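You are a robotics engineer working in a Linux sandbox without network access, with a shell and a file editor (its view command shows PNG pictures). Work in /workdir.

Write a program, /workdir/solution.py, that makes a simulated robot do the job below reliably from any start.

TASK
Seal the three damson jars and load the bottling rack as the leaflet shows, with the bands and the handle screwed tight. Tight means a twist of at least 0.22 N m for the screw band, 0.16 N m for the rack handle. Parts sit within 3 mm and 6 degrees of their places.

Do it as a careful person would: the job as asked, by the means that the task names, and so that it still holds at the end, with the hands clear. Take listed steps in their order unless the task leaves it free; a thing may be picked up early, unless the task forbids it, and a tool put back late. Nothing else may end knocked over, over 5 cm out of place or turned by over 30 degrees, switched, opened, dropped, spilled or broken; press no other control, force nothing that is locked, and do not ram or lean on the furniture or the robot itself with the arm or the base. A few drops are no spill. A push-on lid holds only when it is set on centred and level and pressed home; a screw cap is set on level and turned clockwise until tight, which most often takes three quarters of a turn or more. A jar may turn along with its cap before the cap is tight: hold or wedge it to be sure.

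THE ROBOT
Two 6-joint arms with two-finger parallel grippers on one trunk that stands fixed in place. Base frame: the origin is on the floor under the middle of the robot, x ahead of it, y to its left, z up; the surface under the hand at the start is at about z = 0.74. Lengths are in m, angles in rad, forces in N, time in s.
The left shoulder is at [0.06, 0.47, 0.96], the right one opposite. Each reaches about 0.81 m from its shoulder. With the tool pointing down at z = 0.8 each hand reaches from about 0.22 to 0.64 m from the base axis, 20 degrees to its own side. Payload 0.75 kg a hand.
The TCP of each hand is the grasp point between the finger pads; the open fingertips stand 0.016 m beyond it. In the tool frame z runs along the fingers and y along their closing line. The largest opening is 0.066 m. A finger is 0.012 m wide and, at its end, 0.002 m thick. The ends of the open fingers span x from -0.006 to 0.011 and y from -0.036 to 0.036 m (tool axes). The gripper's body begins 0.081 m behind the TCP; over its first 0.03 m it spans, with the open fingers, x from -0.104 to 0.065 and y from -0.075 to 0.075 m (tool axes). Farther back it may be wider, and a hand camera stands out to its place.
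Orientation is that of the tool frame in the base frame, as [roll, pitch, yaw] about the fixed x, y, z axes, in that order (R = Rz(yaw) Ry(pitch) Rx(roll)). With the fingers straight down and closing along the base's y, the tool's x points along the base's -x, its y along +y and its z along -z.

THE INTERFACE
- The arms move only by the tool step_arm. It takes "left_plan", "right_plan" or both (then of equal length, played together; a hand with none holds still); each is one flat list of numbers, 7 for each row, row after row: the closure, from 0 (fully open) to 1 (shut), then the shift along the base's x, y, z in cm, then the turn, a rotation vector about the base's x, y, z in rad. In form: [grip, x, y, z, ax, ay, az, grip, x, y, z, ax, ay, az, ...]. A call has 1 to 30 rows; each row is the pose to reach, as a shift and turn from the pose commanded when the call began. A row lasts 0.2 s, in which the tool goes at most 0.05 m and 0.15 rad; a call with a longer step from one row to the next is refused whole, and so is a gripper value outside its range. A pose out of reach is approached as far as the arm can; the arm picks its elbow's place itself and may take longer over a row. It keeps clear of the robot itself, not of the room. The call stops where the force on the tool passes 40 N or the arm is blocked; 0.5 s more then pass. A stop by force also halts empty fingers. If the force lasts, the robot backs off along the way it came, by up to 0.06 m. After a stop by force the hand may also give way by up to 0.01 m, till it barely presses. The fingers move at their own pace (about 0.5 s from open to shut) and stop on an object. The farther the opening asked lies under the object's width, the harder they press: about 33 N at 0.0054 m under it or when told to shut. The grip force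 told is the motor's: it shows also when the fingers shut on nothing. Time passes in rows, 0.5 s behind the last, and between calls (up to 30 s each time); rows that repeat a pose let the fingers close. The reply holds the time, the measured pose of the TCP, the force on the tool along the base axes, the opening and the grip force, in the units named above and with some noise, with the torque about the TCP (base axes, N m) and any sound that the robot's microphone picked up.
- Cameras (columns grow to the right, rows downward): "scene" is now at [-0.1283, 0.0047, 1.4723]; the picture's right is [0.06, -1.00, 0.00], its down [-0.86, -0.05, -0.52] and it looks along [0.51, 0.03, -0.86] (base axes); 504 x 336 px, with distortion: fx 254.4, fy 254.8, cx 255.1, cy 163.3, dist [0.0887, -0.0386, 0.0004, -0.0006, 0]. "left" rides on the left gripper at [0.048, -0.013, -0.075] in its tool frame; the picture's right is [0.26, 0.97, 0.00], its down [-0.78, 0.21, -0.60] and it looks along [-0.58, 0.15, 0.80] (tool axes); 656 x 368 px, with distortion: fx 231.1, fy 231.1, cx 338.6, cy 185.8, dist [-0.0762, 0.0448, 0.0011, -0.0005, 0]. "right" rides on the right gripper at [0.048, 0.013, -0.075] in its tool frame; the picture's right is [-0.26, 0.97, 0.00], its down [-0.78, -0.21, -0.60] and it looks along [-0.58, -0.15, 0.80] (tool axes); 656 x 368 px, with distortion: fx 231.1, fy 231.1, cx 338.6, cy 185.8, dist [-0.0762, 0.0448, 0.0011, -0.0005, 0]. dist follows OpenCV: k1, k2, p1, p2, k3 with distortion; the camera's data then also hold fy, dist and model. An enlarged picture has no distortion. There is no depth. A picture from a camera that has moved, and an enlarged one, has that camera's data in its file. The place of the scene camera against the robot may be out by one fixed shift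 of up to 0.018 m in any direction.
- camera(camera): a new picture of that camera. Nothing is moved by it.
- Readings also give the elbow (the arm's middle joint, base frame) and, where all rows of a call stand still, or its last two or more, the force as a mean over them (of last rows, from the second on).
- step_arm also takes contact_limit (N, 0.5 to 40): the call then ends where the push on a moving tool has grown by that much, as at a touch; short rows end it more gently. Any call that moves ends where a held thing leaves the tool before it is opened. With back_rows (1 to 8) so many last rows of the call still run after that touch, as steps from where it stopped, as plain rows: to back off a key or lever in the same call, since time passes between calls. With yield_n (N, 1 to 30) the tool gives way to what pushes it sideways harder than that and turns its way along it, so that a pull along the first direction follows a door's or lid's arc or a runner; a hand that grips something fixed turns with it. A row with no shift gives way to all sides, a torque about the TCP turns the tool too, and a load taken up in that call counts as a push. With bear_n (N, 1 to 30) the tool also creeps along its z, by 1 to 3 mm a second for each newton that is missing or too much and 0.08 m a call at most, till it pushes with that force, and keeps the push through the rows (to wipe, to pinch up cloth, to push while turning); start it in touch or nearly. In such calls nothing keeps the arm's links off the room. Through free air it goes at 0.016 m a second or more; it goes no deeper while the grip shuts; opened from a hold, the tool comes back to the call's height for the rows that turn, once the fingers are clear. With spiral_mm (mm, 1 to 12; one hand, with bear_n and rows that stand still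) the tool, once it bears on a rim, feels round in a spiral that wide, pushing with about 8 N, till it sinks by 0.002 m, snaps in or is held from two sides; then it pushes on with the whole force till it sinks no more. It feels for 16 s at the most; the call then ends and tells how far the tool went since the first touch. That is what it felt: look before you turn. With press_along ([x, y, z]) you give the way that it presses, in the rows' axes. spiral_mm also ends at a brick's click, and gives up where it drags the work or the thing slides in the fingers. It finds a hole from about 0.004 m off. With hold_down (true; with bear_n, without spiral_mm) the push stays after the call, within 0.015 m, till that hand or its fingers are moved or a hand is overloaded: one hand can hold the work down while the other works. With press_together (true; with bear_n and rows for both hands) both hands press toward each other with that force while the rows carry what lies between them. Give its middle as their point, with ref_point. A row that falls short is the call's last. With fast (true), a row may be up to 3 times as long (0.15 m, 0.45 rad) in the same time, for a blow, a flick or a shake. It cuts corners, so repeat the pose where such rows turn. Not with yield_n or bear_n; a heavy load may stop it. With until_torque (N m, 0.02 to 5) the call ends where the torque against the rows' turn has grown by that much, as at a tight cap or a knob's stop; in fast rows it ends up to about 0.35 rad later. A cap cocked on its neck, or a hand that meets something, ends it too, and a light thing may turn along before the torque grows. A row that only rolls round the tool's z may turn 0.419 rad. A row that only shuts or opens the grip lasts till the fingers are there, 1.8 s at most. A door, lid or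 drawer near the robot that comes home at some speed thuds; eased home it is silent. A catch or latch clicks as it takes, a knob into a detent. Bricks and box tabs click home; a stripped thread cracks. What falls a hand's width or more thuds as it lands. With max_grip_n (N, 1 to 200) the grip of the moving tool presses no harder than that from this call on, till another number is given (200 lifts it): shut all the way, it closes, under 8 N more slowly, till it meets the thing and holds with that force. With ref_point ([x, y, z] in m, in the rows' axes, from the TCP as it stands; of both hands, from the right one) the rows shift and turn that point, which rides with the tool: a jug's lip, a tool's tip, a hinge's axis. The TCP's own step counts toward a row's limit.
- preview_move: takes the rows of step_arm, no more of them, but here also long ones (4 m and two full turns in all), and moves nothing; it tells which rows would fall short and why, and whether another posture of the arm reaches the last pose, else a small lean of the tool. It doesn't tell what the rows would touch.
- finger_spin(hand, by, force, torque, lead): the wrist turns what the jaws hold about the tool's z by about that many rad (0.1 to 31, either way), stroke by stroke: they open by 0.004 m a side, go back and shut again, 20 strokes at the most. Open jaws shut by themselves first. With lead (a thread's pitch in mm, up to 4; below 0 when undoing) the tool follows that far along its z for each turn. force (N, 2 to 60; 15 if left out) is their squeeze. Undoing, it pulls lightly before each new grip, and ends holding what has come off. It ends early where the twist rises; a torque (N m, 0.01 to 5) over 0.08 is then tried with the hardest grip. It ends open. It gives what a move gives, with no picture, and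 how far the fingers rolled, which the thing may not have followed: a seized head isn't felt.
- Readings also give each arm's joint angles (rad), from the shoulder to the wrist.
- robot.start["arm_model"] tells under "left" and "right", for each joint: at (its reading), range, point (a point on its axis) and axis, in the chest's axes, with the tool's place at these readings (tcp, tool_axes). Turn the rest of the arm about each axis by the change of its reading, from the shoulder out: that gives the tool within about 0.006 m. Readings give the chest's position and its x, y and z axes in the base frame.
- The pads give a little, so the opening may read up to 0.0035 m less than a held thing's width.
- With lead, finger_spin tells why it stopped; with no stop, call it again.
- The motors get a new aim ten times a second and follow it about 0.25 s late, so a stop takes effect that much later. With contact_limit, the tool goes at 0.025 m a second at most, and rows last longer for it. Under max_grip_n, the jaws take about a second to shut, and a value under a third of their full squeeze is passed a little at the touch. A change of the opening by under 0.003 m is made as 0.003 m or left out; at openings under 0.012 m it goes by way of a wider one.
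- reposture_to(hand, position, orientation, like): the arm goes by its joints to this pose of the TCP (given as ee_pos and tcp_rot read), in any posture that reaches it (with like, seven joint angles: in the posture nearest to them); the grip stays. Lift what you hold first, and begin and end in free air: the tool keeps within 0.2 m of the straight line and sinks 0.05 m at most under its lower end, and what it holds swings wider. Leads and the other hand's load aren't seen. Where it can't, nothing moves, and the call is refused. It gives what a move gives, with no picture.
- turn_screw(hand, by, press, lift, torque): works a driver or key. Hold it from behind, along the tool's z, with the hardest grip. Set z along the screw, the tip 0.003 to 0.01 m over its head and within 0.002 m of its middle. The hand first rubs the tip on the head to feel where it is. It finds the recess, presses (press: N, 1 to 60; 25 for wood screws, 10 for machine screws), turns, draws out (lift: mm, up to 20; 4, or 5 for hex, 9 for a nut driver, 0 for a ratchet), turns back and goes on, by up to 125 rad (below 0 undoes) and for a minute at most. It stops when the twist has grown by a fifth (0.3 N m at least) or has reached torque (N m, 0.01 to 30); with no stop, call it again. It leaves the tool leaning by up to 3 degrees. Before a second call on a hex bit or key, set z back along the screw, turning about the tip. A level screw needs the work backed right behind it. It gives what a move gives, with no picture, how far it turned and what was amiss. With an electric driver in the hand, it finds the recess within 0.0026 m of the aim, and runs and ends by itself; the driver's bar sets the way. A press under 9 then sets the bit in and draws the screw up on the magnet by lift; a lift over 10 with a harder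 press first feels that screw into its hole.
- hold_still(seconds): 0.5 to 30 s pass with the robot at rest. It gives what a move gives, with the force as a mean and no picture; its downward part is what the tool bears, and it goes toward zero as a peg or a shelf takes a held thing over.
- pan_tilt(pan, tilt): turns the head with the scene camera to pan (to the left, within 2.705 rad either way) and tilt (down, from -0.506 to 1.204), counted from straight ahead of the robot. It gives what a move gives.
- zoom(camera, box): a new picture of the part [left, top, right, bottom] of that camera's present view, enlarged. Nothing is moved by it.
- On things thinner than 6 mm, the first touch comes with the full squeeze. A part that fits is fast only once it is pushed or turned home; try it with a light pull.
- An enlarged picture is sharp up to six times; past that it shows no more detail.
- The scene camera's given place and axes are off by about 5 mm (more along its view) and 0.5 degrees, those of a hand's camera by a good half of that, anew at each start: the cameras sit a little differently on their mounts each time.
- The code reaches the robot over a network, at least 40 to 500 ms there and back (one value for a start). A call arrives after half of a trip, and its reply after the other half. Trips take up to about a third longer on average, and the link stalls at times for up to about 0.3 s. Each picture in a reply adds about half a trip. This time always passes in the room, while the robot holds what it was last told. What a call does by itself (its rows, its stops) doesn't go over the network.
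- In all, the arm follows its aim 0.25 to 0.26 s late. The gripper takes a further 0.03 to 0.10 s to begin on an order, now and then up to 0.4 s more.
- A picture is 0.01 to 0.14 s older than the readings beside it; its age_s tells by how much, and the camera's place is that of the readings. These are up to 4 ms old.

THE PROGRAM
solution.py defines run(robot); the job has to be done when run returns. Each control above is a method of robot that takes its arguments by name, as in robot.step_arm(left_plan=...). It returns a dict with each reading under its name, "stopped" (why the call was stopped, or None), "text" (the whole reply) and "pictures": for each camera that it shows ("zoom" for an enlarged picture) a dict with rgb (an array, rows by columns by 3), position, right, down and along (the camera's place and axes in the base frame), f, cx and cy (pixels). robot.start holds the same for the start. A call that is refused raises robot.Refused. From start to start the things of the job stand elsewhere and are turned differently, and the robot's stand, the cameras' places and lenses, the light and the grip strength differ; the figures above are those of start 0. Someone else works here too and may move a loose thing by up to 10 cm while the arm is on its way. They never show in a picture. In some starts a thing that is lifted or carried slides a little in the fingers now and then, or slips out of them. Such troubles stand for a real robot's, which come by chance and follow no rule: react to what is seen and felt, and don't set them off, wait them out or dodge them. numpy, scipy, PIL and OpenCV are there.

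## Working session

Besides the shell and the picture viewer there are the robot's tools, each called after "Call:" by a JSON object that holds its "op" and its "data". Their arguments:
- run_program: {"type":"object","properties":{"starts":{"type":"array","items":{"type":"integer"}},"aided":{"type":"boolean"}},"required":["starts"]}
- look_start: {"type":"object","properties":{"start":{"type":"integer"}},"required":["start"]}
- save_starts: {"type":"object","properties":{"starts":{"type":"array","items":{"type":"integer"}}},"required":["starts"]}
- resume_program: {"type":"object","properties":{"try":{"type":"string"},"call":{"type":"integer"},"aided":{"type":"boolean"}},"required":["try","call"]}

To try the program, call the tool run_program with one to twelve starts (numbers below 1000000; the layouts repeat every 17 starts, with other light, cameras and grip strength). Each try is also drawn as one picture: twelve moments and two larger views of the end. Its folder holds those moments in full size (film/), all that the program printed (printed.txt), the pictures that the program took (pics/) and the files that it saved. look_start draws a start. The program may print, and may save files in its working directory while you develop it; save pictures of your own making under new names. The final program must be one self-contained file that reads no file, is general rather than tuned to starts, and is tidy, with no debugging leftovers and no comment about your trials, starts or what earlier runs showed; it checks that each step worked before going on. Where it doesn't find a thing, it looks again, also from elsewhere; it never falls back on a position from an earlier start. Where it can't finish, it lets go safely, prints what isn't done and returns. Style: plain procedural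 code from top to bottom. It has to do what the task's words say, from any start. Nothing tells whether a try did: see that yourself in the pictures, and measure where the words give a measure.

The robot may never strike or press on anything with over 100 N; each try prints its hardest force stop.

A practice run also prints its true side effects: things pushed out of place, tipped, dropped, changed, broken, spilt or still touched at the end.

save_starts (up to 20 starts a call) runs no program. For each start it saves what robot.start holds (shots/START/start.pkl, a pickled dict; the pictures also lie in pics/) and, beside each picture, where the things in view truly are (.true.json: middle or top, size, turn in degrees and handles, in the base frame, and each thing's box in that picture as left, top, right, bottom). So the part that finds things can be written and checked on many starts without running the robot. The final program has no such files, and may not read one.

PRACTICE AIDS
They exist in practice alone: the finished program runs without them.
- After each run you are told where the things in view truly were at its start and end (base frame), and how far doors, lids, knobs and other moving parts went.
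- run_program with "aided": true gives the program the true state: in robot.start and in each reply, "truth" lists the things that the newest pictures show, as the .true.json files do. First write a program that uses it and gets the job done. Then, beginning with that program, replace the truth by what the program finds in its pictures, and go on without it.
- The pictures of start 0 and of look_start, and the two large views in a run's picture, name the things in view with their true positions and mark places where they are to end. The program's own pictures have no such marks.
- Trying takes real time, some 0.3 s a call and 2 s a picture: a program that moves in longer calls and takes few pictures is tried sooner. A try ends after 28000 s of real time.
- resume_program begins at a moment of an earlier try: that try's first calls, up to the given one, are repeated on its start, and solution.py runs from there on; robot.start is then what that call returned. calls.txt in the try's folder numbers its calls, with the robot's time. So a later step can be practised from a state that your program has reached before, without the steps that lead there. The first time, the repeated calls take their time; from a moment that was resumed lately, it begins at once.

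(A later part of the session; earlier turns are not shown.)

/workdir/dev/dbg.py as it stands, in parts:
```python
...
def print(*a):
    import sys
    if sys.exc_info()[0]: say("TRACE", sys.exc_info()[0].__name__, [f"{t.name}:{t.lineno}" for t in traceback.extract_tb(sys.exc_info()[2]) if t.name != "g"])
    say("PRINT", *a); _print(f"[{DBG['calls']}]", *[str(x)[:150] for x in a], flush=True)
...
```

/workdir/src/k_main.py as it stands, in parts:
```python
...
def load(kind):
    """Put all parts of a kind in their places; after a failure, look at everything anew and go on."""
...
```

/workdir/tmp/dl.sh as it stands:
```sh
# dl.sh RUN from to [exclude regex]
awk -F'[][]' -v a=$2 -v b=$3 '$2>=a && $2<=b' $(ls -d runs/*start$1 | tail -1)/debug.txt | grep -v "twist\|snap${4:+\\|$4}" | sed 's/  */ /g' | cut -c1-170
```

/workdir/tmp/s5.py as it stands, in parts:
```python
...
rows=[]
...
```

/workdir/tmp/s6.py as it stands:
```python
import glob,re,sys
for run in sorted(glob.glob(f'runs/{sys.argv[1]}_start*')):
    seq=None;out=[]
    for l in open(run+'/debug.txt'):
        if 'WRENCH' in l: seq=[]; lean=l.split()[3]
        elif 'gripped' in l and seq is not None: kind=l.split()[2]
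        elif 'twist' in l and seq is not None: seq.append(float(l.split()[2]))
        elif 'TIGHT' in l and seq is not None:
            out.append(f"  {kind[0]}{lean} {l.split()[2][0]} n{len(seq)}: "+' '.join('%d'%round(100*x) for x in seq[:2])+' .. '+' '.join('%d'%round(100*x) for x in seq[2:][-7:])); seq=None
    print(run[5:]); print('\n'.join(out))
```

Call:
{"op": "run_program", "data": {"starts": [187,189,190,191,193,196,199,200], "aided": true}}

```text
start 187: the program ran to its end; ended at 1652 s after 863 calls; force stops 0; side effects: none; picture: runs/042_start187/film.png
truly, at the start (base frame, m): bottling rack middle [0.381, 0.033, 0.757], turned -87.0 degrees; damson jar middle [0.3, 0.225, 0.786], turned -71.0 degrees; rubber ring middle [0.44, -0.219, 0.759], turned -88.0 degrees; glass lid middle [0.327, -0.197, 0.745], turned 22.0 degrees; damson jar middle [0.549, -0.091, 0.786], turned -30.0 degrees; rubber ring middle [0.444, -0.304, 0.759], turned -88.0 degrees; glass lid middle [0.308, -0.326, 0.745], turned -113.0 degrees; damson jar middle [0.463, 0.206, 0.786], turned 41.0 degrees; rubber ring middle [0.446, -0.389, 0.759], turned -88.0 degrees; glass lid middle [0.637, -0.36, 0.745], turned 142.0 degrees; bottling thermometer middle [0.285, -0.191, 0.757], turned 74.0 degrees; screw band middle [0.449, 0.353, 0.751], turned -97.0 degrees; screw band middle [0.578, 0.275, 0.751], turned 77.0 degrees; screw band middle [0.578, 0.089, 0.751], turned -175.0 degrees; rack handle middle [0.362, -0.271, 0.756], turned 177.0 degrees; ring rest middle [0.443, -0.304, 0.749], turned -88.0 degrees
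truly, at the end (base frame, m): bottling rack middle [0.378, 0.036, 0.757], turned -88.0 degrees; damson jar middle [0.343, 0.091, 0.79], turned 105.0 degrees; rubber ring middle [0.347, -0.022, 0.829], turned 76.0 degrees; glass lid middle [0.443, 0.039, 0.836], turned 110.0 degrees; damson jar middle [0.347, -0.022, 0.79], turned 179.0 degrees; rubber ring middle [0.343, 0.091, 0.829], turned 20.0 degrees; glass lid middle [0.348, -0.022, 0.836], turned -42.0 degrees; damson jar middle [0.443, 0.038, 0.79], turned -94.0 degrees; rubber ring middle [0.443, 0.039, 0.829], turned -152.0 degrees; glass lid middle [0.344, 0.091, 0.836], turned -15.0 degrees; bottling thermometer middle [0.378, 0.037, 0.859], turned 153.0 degrees; screw band middle [0.343, 0.091, 0.831], turned -47.0 degrees; screw band middle [0.347, -0.022, 0.831], turned 103.0 degrees; screw band middle [0.443, 0.038, 0.831], turned -121.0 degrees; rack handle middle [0.378, 0.036, 0.828], turned 75.0 degrees; ring rest middle [0.443, -0.304, 0.749], turned -88.0 degrees
[863] done jjjHBBBlllrrrt t 1651.5 real 2250 cpu 156 pictures 133

start 189: the program ran to its end; ended at 1895 s after 1007 calls; force stops 0; side effects: none; picture: runs/042_start189/film.png
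truly, at the start (base frame, m): bottling rack middle [0.42, 0.093, 0.757], turned 69.0 degrees; damson jar middle [0.42, 0.501, 0.786], turned -88.0 degrees; rubber ring middle [0.498, -0.141, 0.759], turned -90.0 degrees; glass lid middle [0.403, -0.407, 0.745], turned -18.0 degrees; damson jar middle [0.613, 0.006, 0.786], turned 137.0 degrees; rubber ring middle [0.498, -0.226, 0.759], turned -90.0 degrees; glass lid middle [0.356, -0.185, 0.745], turned 112.0 degrees; damson jar middle [0.402, 0.323, 0.786], turned 2.0 degrees; rubber ring middle [0.498, -0.311, 0.759], turned -90.0 degrees; glass lid middle [0.69, -0.333, 0.745], turned 59.0 degrees; bottling thermometer middle [0.403, -0.117, 0.789], turned 177.0 degrees; screw band middle [0.326, 0.439, 0.751], turned -93.0 degrees; screw band middle [0.669, 0.386, 0.751], turned -111.0 degrees; screw band middle [0.542, 0.313, 0.751], turned -23.0 degrees; rack handle middle [0.431, -0.152, 0.756], turned -28.0 degrees; ring rest middle [0.498, -0.226, 0.749], turned -90.0 degrees
truly, at the end (base frame, m): bottling rack middle [0.418, 0.095, 0.757], turned 68.0 degrees; damson jar middle [0.358, 0.119, 0.79], turned 19.0 degrees; rubber ring middle [0.468, 0.137, 0.829], turned 65.0 degrees; glass lid middle [0.468, 0.137, 0.836], turned -162.0 degrees; damson jar middle [0.427, 0.03, 0.79], turned -98.0 degrees; rubber ring middle [0.427, 0.031, 0.829], turned 67.0 degrees; glass lid middle [0.427, 0.031, 0.836], turned -3.0 degrees; damson jar middle [0.469, 0.136, 0.79], turned -162.0 degrees; rubber ring middle [0.357, 0.119, 0.829], turned 175.0 degrees; glass lid middle [0.357, 0.119, 0.836], turned -75.0 degrees; bottling thermometer middle [0.419, 0.094, 0.859], turned 97.0 degrees; screw band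 middle [0.358, 0.119, 0.831], turned -81.0 degrees; screw band middle [0.427, 0.03, 0.831], turned -68.0 degrees; screw band middle [0.469, 0.136, 0.831], turned 11.0 degrees; rack handle middle [0.418, 0.095, 0.828], turned -14.0 degrees; ring rest middle [0.498, -0.226, 0.749], turned -90.0 degrees
[1007] done jjjHBBBlllrrrt t 1894.7 real 2435 cpu 164 pictures 147

start 190: the program ran to its end; ended at 2410 s after 1303 calls; force stops 0; side effects: none; picture: runs/042_start190/film.png
truly, at the start (base frame, m): bottling rack middle [0.497, 0.093, 0.757], turned -91.0 degrees; damson jar middle [0.426, 0.261, 0.786], turned 64.0 degrees; rubber ring middle [0.499, -0.113, 0.759], turned -81.0 degrees; glass lid middle [0.414, -0.112, 0.745], turned -163.0 degrees; damson jar middle [0.616, 0.269, 0.786], turned 88.0 degrees; rubber ring middle [0.513, -0.197, 0.759], turned -81.0 degrees; glass lid middle [0.371, -0.207, 0.745], turned 165.0 degrees; damson jar middle [0.541, 0.559, 0.786], turned -156.0 degrees; rubber ring middle [0.525, -0.283, 0.759], turned -86.0 degrees; glass lid middle [0.359, -0.293, 0.745], turned -27.0 degrees; bottling thermometer middle [0.556, 0.085, 0.793], turned -138.0 degrees; screw band middle [0.394, 0.515, 0.751], turned 92.0 degrees; screw band middle [0.696, 0.484, 0.751], turned 11.0 degrees; screw band middle [0.373, 0.393, 0.751], turned -65.0 degrees; rack handle middle [0.438, -0.334, 0.756], turned 19.0 degrees; ring rest middle [0.513, -0.197, 0.749], turned -81.0 degrees
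truly, at the end (base frame, m): bottling rack middle [0.492, 0.094, 0.757], turned -92.0 degrees; damson jar middle [0.461, 0.151, 0.79], turned -143.0 degrees; glass lid middle [0.559, 0.091, 0.836], turned 43.0 degrees; damson jar middle [0.559, 0.091, 0.79], turned -79.0 degrees; glass lid middle [0.461, 0.151, 0.836], turned -30.0 degrees; damson jar middle [0.458, 0.037, 0.79], turned 14.0 degrees; glass lid middle [0.459, 0.037, 0.836], turned 60.0 degrees; bottling thermometer middle [0.493, 0.093, 0.859], turned -69.0 degrees; screw band middle [0.559, 0.091, 0.831], turned -114.0 degrees; screw band middle [0.458, 0.037, 0.831], turned 44.0 degrees; screw band middle [0.461, 0.151, 0.831], turned 67.0 degrees; rack handle middle [0.492, 0.094, 0.828], turned -135.0 degrees
[1303] done jjjHBBBlllrrrt t 2410.0 real 3023 cpu 190 pictures 193

start 191: the program ran to its end; ended at 2023 s after 992 calls; force stops 0; side effects: none; picture: runs/042_start191/film.png
truly, at the start (base frame, m): bottling rack middle [0.309, 0.125, 0.757], turned -89.0 degrees; damson jar middle [0.234, 0.395, 0.786], turned -18.0 degrees; rubber ring middle [0.357, -0.051, 0.759], turned -92.0 degrees; glass lid middle [0.467, 0.032, 0.745], turned -79.0 degrees; damson jar middle [0.535, 0.279, 0.786], turned -166.0 degrees; rubber ring middle [0.354, -0.136, 0.759], turned -92.0 degrees; glass lid middle [0.26, -0.182, 0.745], turned 77.0 degrees; damson jar middle [0.502, 0.438, 0.786], turned 82.0 degrees; rubber ring middle [0.351, -0.221, 0.759], turned -92.0 degrees; glass lid middle [0.342, -0.349, 0.745], turned 8.0 degrees; bottling thermometer middle [0.513, 0.081, 0.753], turned 36.0 degrees; screw band middle [0.423, 0.336, 0.751], turned 137.0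 degrees; screw band middle [0.357, 0.501, 0.751], turned -81.0 degrees; screw band middle [0.315, 0.623, 0.751], turned 89.0 degrees; rack handle middle [0.325, -0.165, 0.764], turned 34.0 degrees; ring rest middle [0.354, -0.136, 0.749], turned -92.0 degrees
truly, at the end (base frame, m): bottling rack middle [0.301, 0.129, 0.757], turned -90.0 degrees; damson jar middle [0.27, 0.072, 0.79], turned 110.0 degrees; rubber ring middle [0.366, 0.129, 0.829], turned 103.0 degrees; glass lid middle [0.268, 0.186, 0.836], turned 72.0 degrees; damson jar middle [0.367, 0.129, 0.79], turned -30.0 degrees; glass lid middle [0.27, 0.073, 0.836], turned 173.0 degrees; damson jar middle [0.268, 0.186, 0.79], turned -141.0 degrees; glass lid middle [0.366, 0.128, 0.836], turned -33.0 degrees; bottling thermometer middle [0.301, 0.129, 0.859], turned -8.0 degrees; screw band middle [0.268, 0.186, 0.831], turned 178.0 degrees; screw band middle [0.367, 0.129, 0.831], turned -73.0 degrees; screw band middle [0.27, 0.072, 0.831], turned 62.0 degrees; rack handle middle [0.301, 0.129, 0.828], turned 111.0 degrees
[907] Trying again: the left arm was stopped: stopped in row 10 (left hand): the held thing left the tool; the commanded pose is now the measured one.
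[992] done jjjHBBBlllrrrt t 2023.3 real 2704 cpu 212 pictures 148

start 193: the program ran to its end; ended at 2276 s after 1011 calls; force stops 0; side effects: none; picture: runs/042_start193/film.png
truly, at the start (base frame, m): bottling rack middle [0.4, 0.04, 0.757], turned -90.0 degrees; damson jar middle [0.383, 0.217, 0.786], turned 174.0 degrees; rubber ring middle [0.425, -0.165, 0.759], turned -90.0 degrees; glass lid middle [0.336, -0.108, 0.745], turned -93.0 degrees; damson jar middle [0.463, 0.194, 0.786], turned -1.0 degrees; rubber ring middle [0.425, -0.25, 0.761], turned -92.0 degrees; glass lid middle [0.317, -0.191, 0.745], turned -154.0 degrees; damson jar middle [0.563, 0.087, 0.786], turned -42.0 degrees; rubber ring middle [0.425, -0.335, 0.759], turned -90.0 degrees; glass lid middle [0.547, -0.373, 0.745], turned -175.0 degrees; bottling thermometer middle [0.429, -0.25, 0.765], turned 104.0 degrees; screw band middle [0.414, 0.381, 0.751], turned 6.0 degrees; screw band middle [0.533, 0.383, 0.751], turned 87.0 degrees; screw band middle [0.248, 0.245, 0.751], turned 0.0 degrees; rack handle middle [0.561, -0.219, 0.768], turned -100.0 degrees; ring rest middle [0.425, -0.25, 0.749], turned -90.0 degrees
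truly, at the end (base frame, m): bottling rack middle [0.398, 0.043, 0.757], turned -91.0 degrees; damson jar middle [0.366, 0.099, 0.79], turned -31.0 degrees; rubber ring middle [0.366, -0.015, 0.829], turned 59.0 degrees; glass lid middle [0.366, 0.1, 0.836], turned 3.0 degrees; damson jar middle [0.365, -0.015, 0.79], turned 105.0 degrees; rubber ring middle [0.464, 0.042, 0.829], turned 5.0 degrees; glass lid middle [0.464, 0.042, 0.836], turned -82.0 degrees; damson jar middle [0.463, 0.043, 0.79], turned 107.0 degrees; rubber ring middle [0.366, 0.099, 0.829], turned -166.0 degrees; glass lid middle [0.365, -0.015, 0.836], turned 21.0 degrees; bottling thermometer middle [0.398, 0.043, 0.859], turned -165.0 degrees; screw band middle [0.366, 0.099, 0.831], turned 41.0 degrees; screw band middle [0.365, -0.015, 0.831], turned 55.0 degrees; screw band middle [0.463, 0.043, 0.831], turned -171.0 degrees; rack handle middle [0.398, 0.043, 0.828], turned -135.0 degrees; ring rest middle [0.424, -0.25, 0.749], turned -90.0 degrees
[102] Trying again: the jar is not where it was.
[1011] done jjHBBBlllrrrtj t 2275.9 real 2898 cpu 199 pictures 146

start 196: the program ran to its end; ended at 2446 s after 1178 calls; force stops 0; side effects: none; picture: runs/042_start196/film.png
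truly, at the start (base frame, m): bottling rack middle [0.449, 0.02, 0.757], turned -91.0 degrees; damson jar middle [0.553, 0.204, 0.786], turned -48.0 degrees; rubber ring middle [0.482, -0.229, 0.759], turned -88.0 degrees; glass lid middle [0.302, -0.362, 0.745], turned 124.0 degrees; damson jar middle [0.438, 0.334, 0.786], turned -65.0 degrees; rubber ring middle [0.484, -0.314, 0.759], turned -88.0 degrees; glass lid middle [0.724, -0.266, 0.745], turned -39.0 degrees; damson jar middle [0.351, 0.179, 0.786], turned -90.0 degrees; rubber ring middle [0.513, -0.385, 0.765], turned -77.0 degrees; glass lid middle [0.328, -0.246, 0.745], turned 34.0 degrees; bottling thermometer middle [0.436, -0.406, 0.793], turned 43.0 degrees; screw band middle [0.56, 0.339, 0.751], turned 72.0 degrees; screw band middle [0.491, 0.477, 0.751], turned -109.0 degrees; screw band middle [0.44, 0.187, 0.751], turned -121.0 degrees; rack handle middle [0.559, -0.396, 0.756], turned -155.0 degrees; ring rest middle [0.484, -0.314, 0.749], turned -88.0 degrees
truly, at the end (base frame, m): bottling rack middle [0.444, 0.024, 0.757], turned -91.0 degrees; damson jar middle [0.51, 0.022, 0.79], turned -176.0 degrees; glass lid middle [0.411, -0.032, 0.836], turned -152.0 degrees; damson jar middle [0.411, -0.032, 0.79], turned 170.0 degrees; glass lid middle [0.414, 0.081, 0.836], turned 151.0 degrees; damson jar middle [0.413, 0.081, 0.79], turned 103.0 degrees; glass lid middle [0.51, 0.023, 0.836], turned 143.0 degrees; bottling thermometer middle [0.444, 0.025, 0.859], turned -164.0 degrees; screw band middle [0.411, -0.032, 0.831], turned 150.0 degrees; screw band middle [0.51, 0.022, 0.831], turned 42.0 degrees; screw band middle [0.413, 0.081, 0.831], turned -34.0 degrees; rack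 handle middle [0.444, 0.024, 0.828], turned -151.0 degrees; ring rest middle [0.484, -0.314, 0.749], turned -88.0 degrees
[1178] done jjjHBBBlllrrrt t 2446.1 real 2949 cpu 162 pictures 169

start 199: the program ran to its end; ended at 2231 s after 1159 calls; force stops 0; side effects: none; picture: runs/042_start199/film.png
truly, at the start (base frame, m): bottling rack middle [0.341, -0.078, 0.757], turned -91.0 degrees; damson jar middle [0.23, 0.104, 0.786], turned 105.0 degrees; rubber ring middle [0.395, -0.267, 0.759], turned -90.0 degrees; glass lid middle [0.284, -0.242, 0.745], turned 9.0 degrees; damson jar middle [0.24, 0.254, 0.786], turned -120.0 degrees; rubber ring middle [0.393, -0.352, 0.76], turned -87.0 degrees; glass lid middle [0.286, -0.34, 0.745], turned 135.0 degrees; damson jar middle [0.425, 0.352, 0.786], turned 40.0 degrees; rubber ring middle [0.394, -0.437, 0.759], turned -90.0 degrees; glass lid middle [0.233, -0.515, 0.745], turned -170.0 degrees; bottling thermometer middle [0.444, -0.353, 0.762], turned -98.0 degrees; screw band middle [0.527, 0.115, 0.751], turned 43.0 degrees; screw band middle [0.327, 0.397, 0.751], turned -103.0 degrees; screw band middle [0.514, -0.049, 0.751], turned -78.0 degrees; rack handle middle [0.347, -0.366, 0.768], turned -107.0 degrees; ring rest middle [0.394, -0.352, 0.749], turned -90.0 degrees
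truly, at the end (base frame, m): bottling rack middle [0.346, -0.084, 0.757], turned -103.0 degrees; damson jar middle [0.301, -0.134, 0.79], turned -105.0 degrees; rubber ring middle [0.301, -0.134, 0.829], turned 28.0 degrees; glass lid middle [0.301, -0.134, 0.836], turned 158.0 degrees; damson jar middle [0.326, -0.022, 0.79], turned -62.0 degrees; rubber ring middle [0.412, -0.099, 0.829], turned 72.0 degrees; glass lid middle [0.411, -0.099, 0.836], turned 172.0 degrees; damson jar middle [0.411, -0.099, 0.79], turned 50.0 degrees; glass lid middle [0.326, -0.022, 0.836], turned -83.0 degrees; bottling thermometer middle [0.347, -0.085, 0.859], turned 57.0 degrees; screw band middle [0.411, -0.099, 0.831], turned 27.0 degrees; screw band middle [0.326, -0.022, 0.831], turned 128.0 degrees; screw band middle [0.301, -0.134, 0.831], turned -38.0 degrees; rack handle middle [0.346, -0.084, 0.828], turned -12.0 degrees; ring rest middle [0.394, -0.352, 0.749], turned -90.0 degrees; peg block middle [0.52, -0.328, 0.775], turned -93.0 degrees
[105] Trying again: the jar is not where it was.
[389] Trying again: the right arm was stopped: out of reach.
[1044] Trying again: the handle is not seen in its place.
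[1159] done jjHBBBlllrrrtj t 2231.3 real 2977 cpu 228 pictures 163

start 200: the program ran to its end; ended at 1922 s after 973 calls; force stops 0; side effects: none; picture: runs/042_start200/film.png
truly, at the start (base frame, m): bottling rack middle [0.385, -0.037, 0.757], turned -109.0 degrees; damson jar middle [0.454, 0.173, 0.786], turned -43.0 degrees; rubber ring middle [0.484, -0.277, 0.759], turned -102.0 degrees; glass lid middle [0.73, -0.419, 0.745], turned -94.0 degrees; damson jar middle [0.493, 0.368, 0.786], turned 145.0 degrees; rubber ring middle [0.418, -0.324, 0.765], turned -80.0 degrees; glass lid middle [0.691, -0.328, 0.745], turned -54.0 degrees; damson jar middle [0.405, 0.289, 0.786], turned 91.0 degrees; rubber ring middle [0.449, -0.443, 0.759], turned -102.0 degrees; glass lid middle [0.305, -0.231, 0.745], turned -32.0 degrees; bottling thermometer middle [0.414, -0.284, 0.752], turned 63.0 degrees; screw band middle [0.637, 0.089, 0.751], turned 45.0 degrees; screw band middle [0.353, 0.194, 0.751], turned 34.0 degrees; screw band middle [0.596, -0.002, 0.751], turned 84.0 degrees; rack handle middle [0.611, -0.113, 0.756], turned -178.0 degrees; ring rest middle [0.466, -0.36, 0.749], turned -102.0 degrees
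truly, at the end (base frame, m): bottling rack middle [0.383, -0.041, 0.757], turned -110.0 degrees; damson jar middle [0.372, 0.023, 0.79], turned 128.0 degrees; rubber ring middle [0.445, -0.063, 0.829], turned 78.0 degrees; glass lid middle [0.372, 0.024, 0.836], turned 118.0 degrees; damson jar middle [0.445, -0.063, 0.79], turned 15.0 degrees; rubber ring middle [0.372, 0.023, 0.829], turned -176.0 degrees; glass lid middle [0.444, -0.063, 0.836], turned 128.0 degrees; damson jar middle [0.334, -0.083, 0.79], turned -32.0 degrees; rubber ring middle [0.333, -0.083, 0.829], turned 75.0 degrees; glass lid middle [0.333, -0.083, 0.836], turned 172.0 degrees; bottling thermometer middle [0.384, -0.041, 0.859], turned 175.0 degrees; screw band middle [0.445, -0.063, 0.831], turned 90.0 degrees; screw band middle [0.334, -0.083, 0.831], turned -154.0 degrees; screw band middle [0.372, 0.023, 0.831], turned 130.0 degrees; rack handle middle [0.383, -0.041, 0.828], turned -51.0 degrees; ring rest middle [0.466, -0.36, 0.749], turned -102.0 degrees
[909] Trying again: the thermometer is not where it was.
[973] done jjjHBBBlllrrrt t 1922.0 real 2519 cpu 173 pictures 148
```

```bash
cd /workdir; python3 tmp/s5.py 042 | grep -v "lean\|q2" | tr '\n' ' '; python3 - <<'E'
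import pickle,numpy as np
R=pickle.load(open('/workdir/tmp/rows.pkl','rb'))
print({k:[r['tries'] for r in R if r['kind']==k and r['tries']] for k in ('lid','band','handle','thermometer')})
V=pickle.load(open('/workdir/runs/042_start199/log.pkl','rb'))['views']; last=None
for v in V:
    for t in v['truth'] or []:
        if t['name']=='bottling rack' and (last is None or abs(t['yaw']-last)>=1): last=t['yaw']; print(v['call'],t['yaw'],t['centre'],end='; ')
E
echo; python3 tmp/s6.py 042 | grep -v " b" | cut -c1-200; sh tmp/dl.sh 199 940 1075 "fit v\|snap" | cut -c1-150 | awk '/twist/{printf "%s ",$3; next} {print}'
```

```text
jar 24 ring 24 lid 24 band 24 handle 8 thermometer 8 {'lid': [1, 1, 1, 1, 1, 1, 1, 1, 2, 1, 1, 1, 1, 1, 1, 1, 1, 1, 1, 2, 1, 1, 1, 1], 'band': [1, 1, 1, 1, 1, 1, 2, 2, 4, 6, 1, 1, 1, 1, 1, 1, 3, 1, 1, 1, 2, 2, 1, 2], 'handle': [1, 2, 8, 1, 2, 4, 1, 1], 'thermometer': [1, 1, 2, 1, 1, 1, 2, 1]}
22 -91.0 [0.341, -0.078, 0.757]; 539 -92.0 [0.341, -0.078, 0.757]; 1014 -99.0 [0.351, -0.091, 0.757]; 1081 -103.0 [0.346, -0.084, 0.757]; 
042_start187
  h0 l n11: -8 3 .. 20 30 30 27 32 30 43
042_start189
  h0 l n16: -5 21 .. 20 31 25 35 26 37 49
042_start190
  h10 l n25: -2 17 .. 31 26 29 28 32 37 45
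042_start191
  h0 l n31: -12 10 .. 29 29 31 17 27 35 47
042_start193
  h0 l n31: 6 30 .. -6 7 16 29 30 31 47
042_start196
  h20 l n8: 11 25 .. 26 20 35 31 36 47
042_start199
  h0 r n20: 0 21 .. 6 18 23 27 36 38 44
  h0 r n23: 6 15 .. -2 11 20 26 40 36 29
042_start200
  h0 r n28: -2 11 .. 27 27 32 32 33 30 42
[942] RAN 330 False
[942] STROKE right 0 330
[951] gripped handle [345, -78, 831] tilt 0 err [0.4, -0.7, 1.2] t0 width 0.0328 force 12.3 off [-0.8 -1.4 -0. ] moved [-0.3 1.4 1. ]
[965] RAN 330 False
[965] STROKE right 0 330
[974] gripped handle [345, -78, 830] tilt 0 err [0.3, -0.6, 0.9] t0 width 0.0325 force 12.6 off [-0.3 -0. 0.5] moved [0.5 0.3 0.7]
[988] RAN 330 False
[988] STROKE right 0 330
[999] gripped handle [345, -78, 829] tilt 0 err [1.3, -0.9, 0.7] t0 width 0.0328 force 12.1 off [ 0.3 0. -0.3] moved [-0.3 0.4 0.1]
[1011] RAN 270 True
[1011] STROKE right 0 330
[1011] WRENCH right 0 toward 0.01
[1019] gripped handle [354, -89, 828] tilt 0 err [0.6, 0.3, 0.4] t0 width 0.0336 force 21.3 off [-0.5 -0.1 0.4] moved [ 0.1 -0. 0.1]
[1043] TIGHT right
[1044] TRACE RuntimeError ['load:2384', 'screw:2326', 'sits:2135']
[1044] PRINT Trying again: the handle is not seen in its place.
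[1045] SURVEY True
[1062] surveyed, missing {}
[1062] searched, missing {}
[1062] STROKE right 0 330
[1072] gripped handle [355, -89, 828] tilt 0 err [0.3, -0.5, 0.5] t0 width 0.0325 force 12.3 off [0.7 1.2 0.4] moved [ 0.1 -0.1 0.1]
```

```bash
cd /workdir && sh tmp/dl.sh 199 378 420 "snap" | cut -c1-260 | head -14; python3 - <<'E'
import pickle,numpy as np
np.set_printoptions(precision=2,suppress=True)
for run,n in (('042_start199',389),('040_start182',408)):
  L=pickle.load(open(f'/workdir/runs/{run}/log.pkl','rb'))['log']
  for e in L:
    if n-2<=e['n']<=n: print(e['n'],e['name'],e['arm']['right']['q'],e['arm']['right']['aim'],len(e['args'].get('right_plan',[]))//7,{k:v for k,v in e['r'].items() if 'reach' in k})
E
```

```text
[381] fit v70 rack good 0.94 n 332 motion [ 0.1 0.3 0.7 -0.2 0.3 -0.7] at [343.5 -75.8 757.8]
[381] fit v70 lid good 0.76 n 187 motion [ 2.1 -0.3 -0.1 -7. -4.5 -0.8] at [411.6 -78.1 835.9]
[381] fit v70 lid good 0.62 n 74 motion [-0. 0.2 0.3 39.7 12.7 -1. ] at [412.1 -78.1 825. ]
[381] SITS True lid [ 2.1 -0.3 -0.1] tilt 0.5 lid:[409, -81, 836] y30 t0 jar:[409, -81, 790] y-95 t0
[381] PLAN lid [234, -513, 744] tilt 0 err [-1.7, 0.0, -0.5] t0 right lean 12 w 0.052 -> 0
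[385] fit v71 lid good 0.88 n 187 motion [ 3.1 1.1 0.6 8.9 -10.3 -0. ] at [ 237. -511.8 745.1]
[387] fit v72 lid good 0.91 n 279 motion [ 0.5 -0.4 0.4 -9.2 11. 0. ] at [ 237.6 -512.2 745.5]
[389] REPLY right hand out of reach, approached as far as the arm can row 3 (row 3: the arm would meet the robot's body; short by 0.004 m and 0.0 rad)
[389] TRACE RuntimeError ['load:2386', 'make_move:2356', 'take:1887', 'grasp:1866', 'reach_round:1857', 'close_in:1838', 'glide:622', 'drive:587', 'send:559']
[389] PRINT Trying again: the right arm was stopped: out of reach.
[391] SURVEY True
[409] fit v73 rack good 0.76 n 394 motion [ 0.7 -0.9 0.4 -0.9 0.9 2.7] at [344.3 -76.7 757.5]
[409] fit v73 handle good 0.77 n 110 motion [ 1.5 -0.3 -0.1 0. -18.4 1.9] at [ 540.2 -149.4 754.6]
[409] fit v73 band good 0.80 n 88 motion [ 0.1 0.1 -0.2 3.6 2.5 -0. ] at [332.4 401. 751.5]
387 zoom [-0.12  0.12  2.62 -0.2   0.58  2.73] [-0.13  0.11  2.62 -0.2   0.57  2.72] 0 {}
388 step_arm [-0.12  0.13  2.62 -0.22  0.57  2.74] [-0.13  0.11  2.62 -0.2   0.57  2.72] 4 {}
389 step_arm [-0.12  0.15  2.62 -0.23  0.55  2.75] [-0.12  0.12  2.62 -0.22  0.57  2.74] 7 {'right hand out of reach, approached as far as the arm can': "row 3 (row 3: the arm would meet the robot's body; short by 0.004 m and 0.0 rad)"}
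406 step_arm [-0.11 -0.05  2.6  -0.16  0.77  2.68] [ 0.21  0.12  2.2  -0.11  0.85  1.8 ] 17 {}
407 zoom [-0.11 -0.05  2.6  -0.16  0.77  2.68] [-0.11 -0.06  2.6  -0.16  0.78  2.68] 0 {}
408 step_arm [-0.12  0.1   2.63 -0.21  0.59  2.74] [-0.11 -0.06  2.6  -0.16  0.78  2.68] 5 {'right hand out of reach, approached as far as the arm can': "row 3 (row 3: the arm would meet the robot's body; short by 0.004 m and 0.0 rad)"}
```

```bash
cd /workdir && ls && wc -l src/*.py && cat build.sh
```

```text
__pycache__
bak
build.sh
dev
pics
runs
shots
solution.py
src
start0
tmp
   181 src/a_core.py
   300 src/c_vision.py
   182 src/d_motion.py
   155 src/e_space.py
   197 src/f_look.py
    61 src/g_cups.py
   392 src/g_find.py
   270 src/h_plan.py
   292 src/i_hands.py
   301 src/j_steps.py
    87 src/k_main.py
  2418 total
#!/bin/sh
# ./build.sh            -> final solution.py
# [SNAP=file] ./build.sh dev [files] -> with logging (and an experiment's run())
cd /workdir
if [ "$1" = dev ]; then shift; cat src/[a-z]_*.py dev/dbg.py "$@" > solution.py; echo "run = guarded(run)" >> solution.py
  if [ -n "$SNAP" ]; then echo "SNAP = '$(base64 -w0 $SNAP)'" >> solution.py; python3 -c "import pickle,sys;print('resume at call',pickle.load(open('$SNAP','rb'))[2])"; else echo "SNAP = None" >> solution.py; fi
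else cat src/[a-z]_*.py > solution.py; fi
python3 -m py_compile solution.py && wc -l solution.py
```

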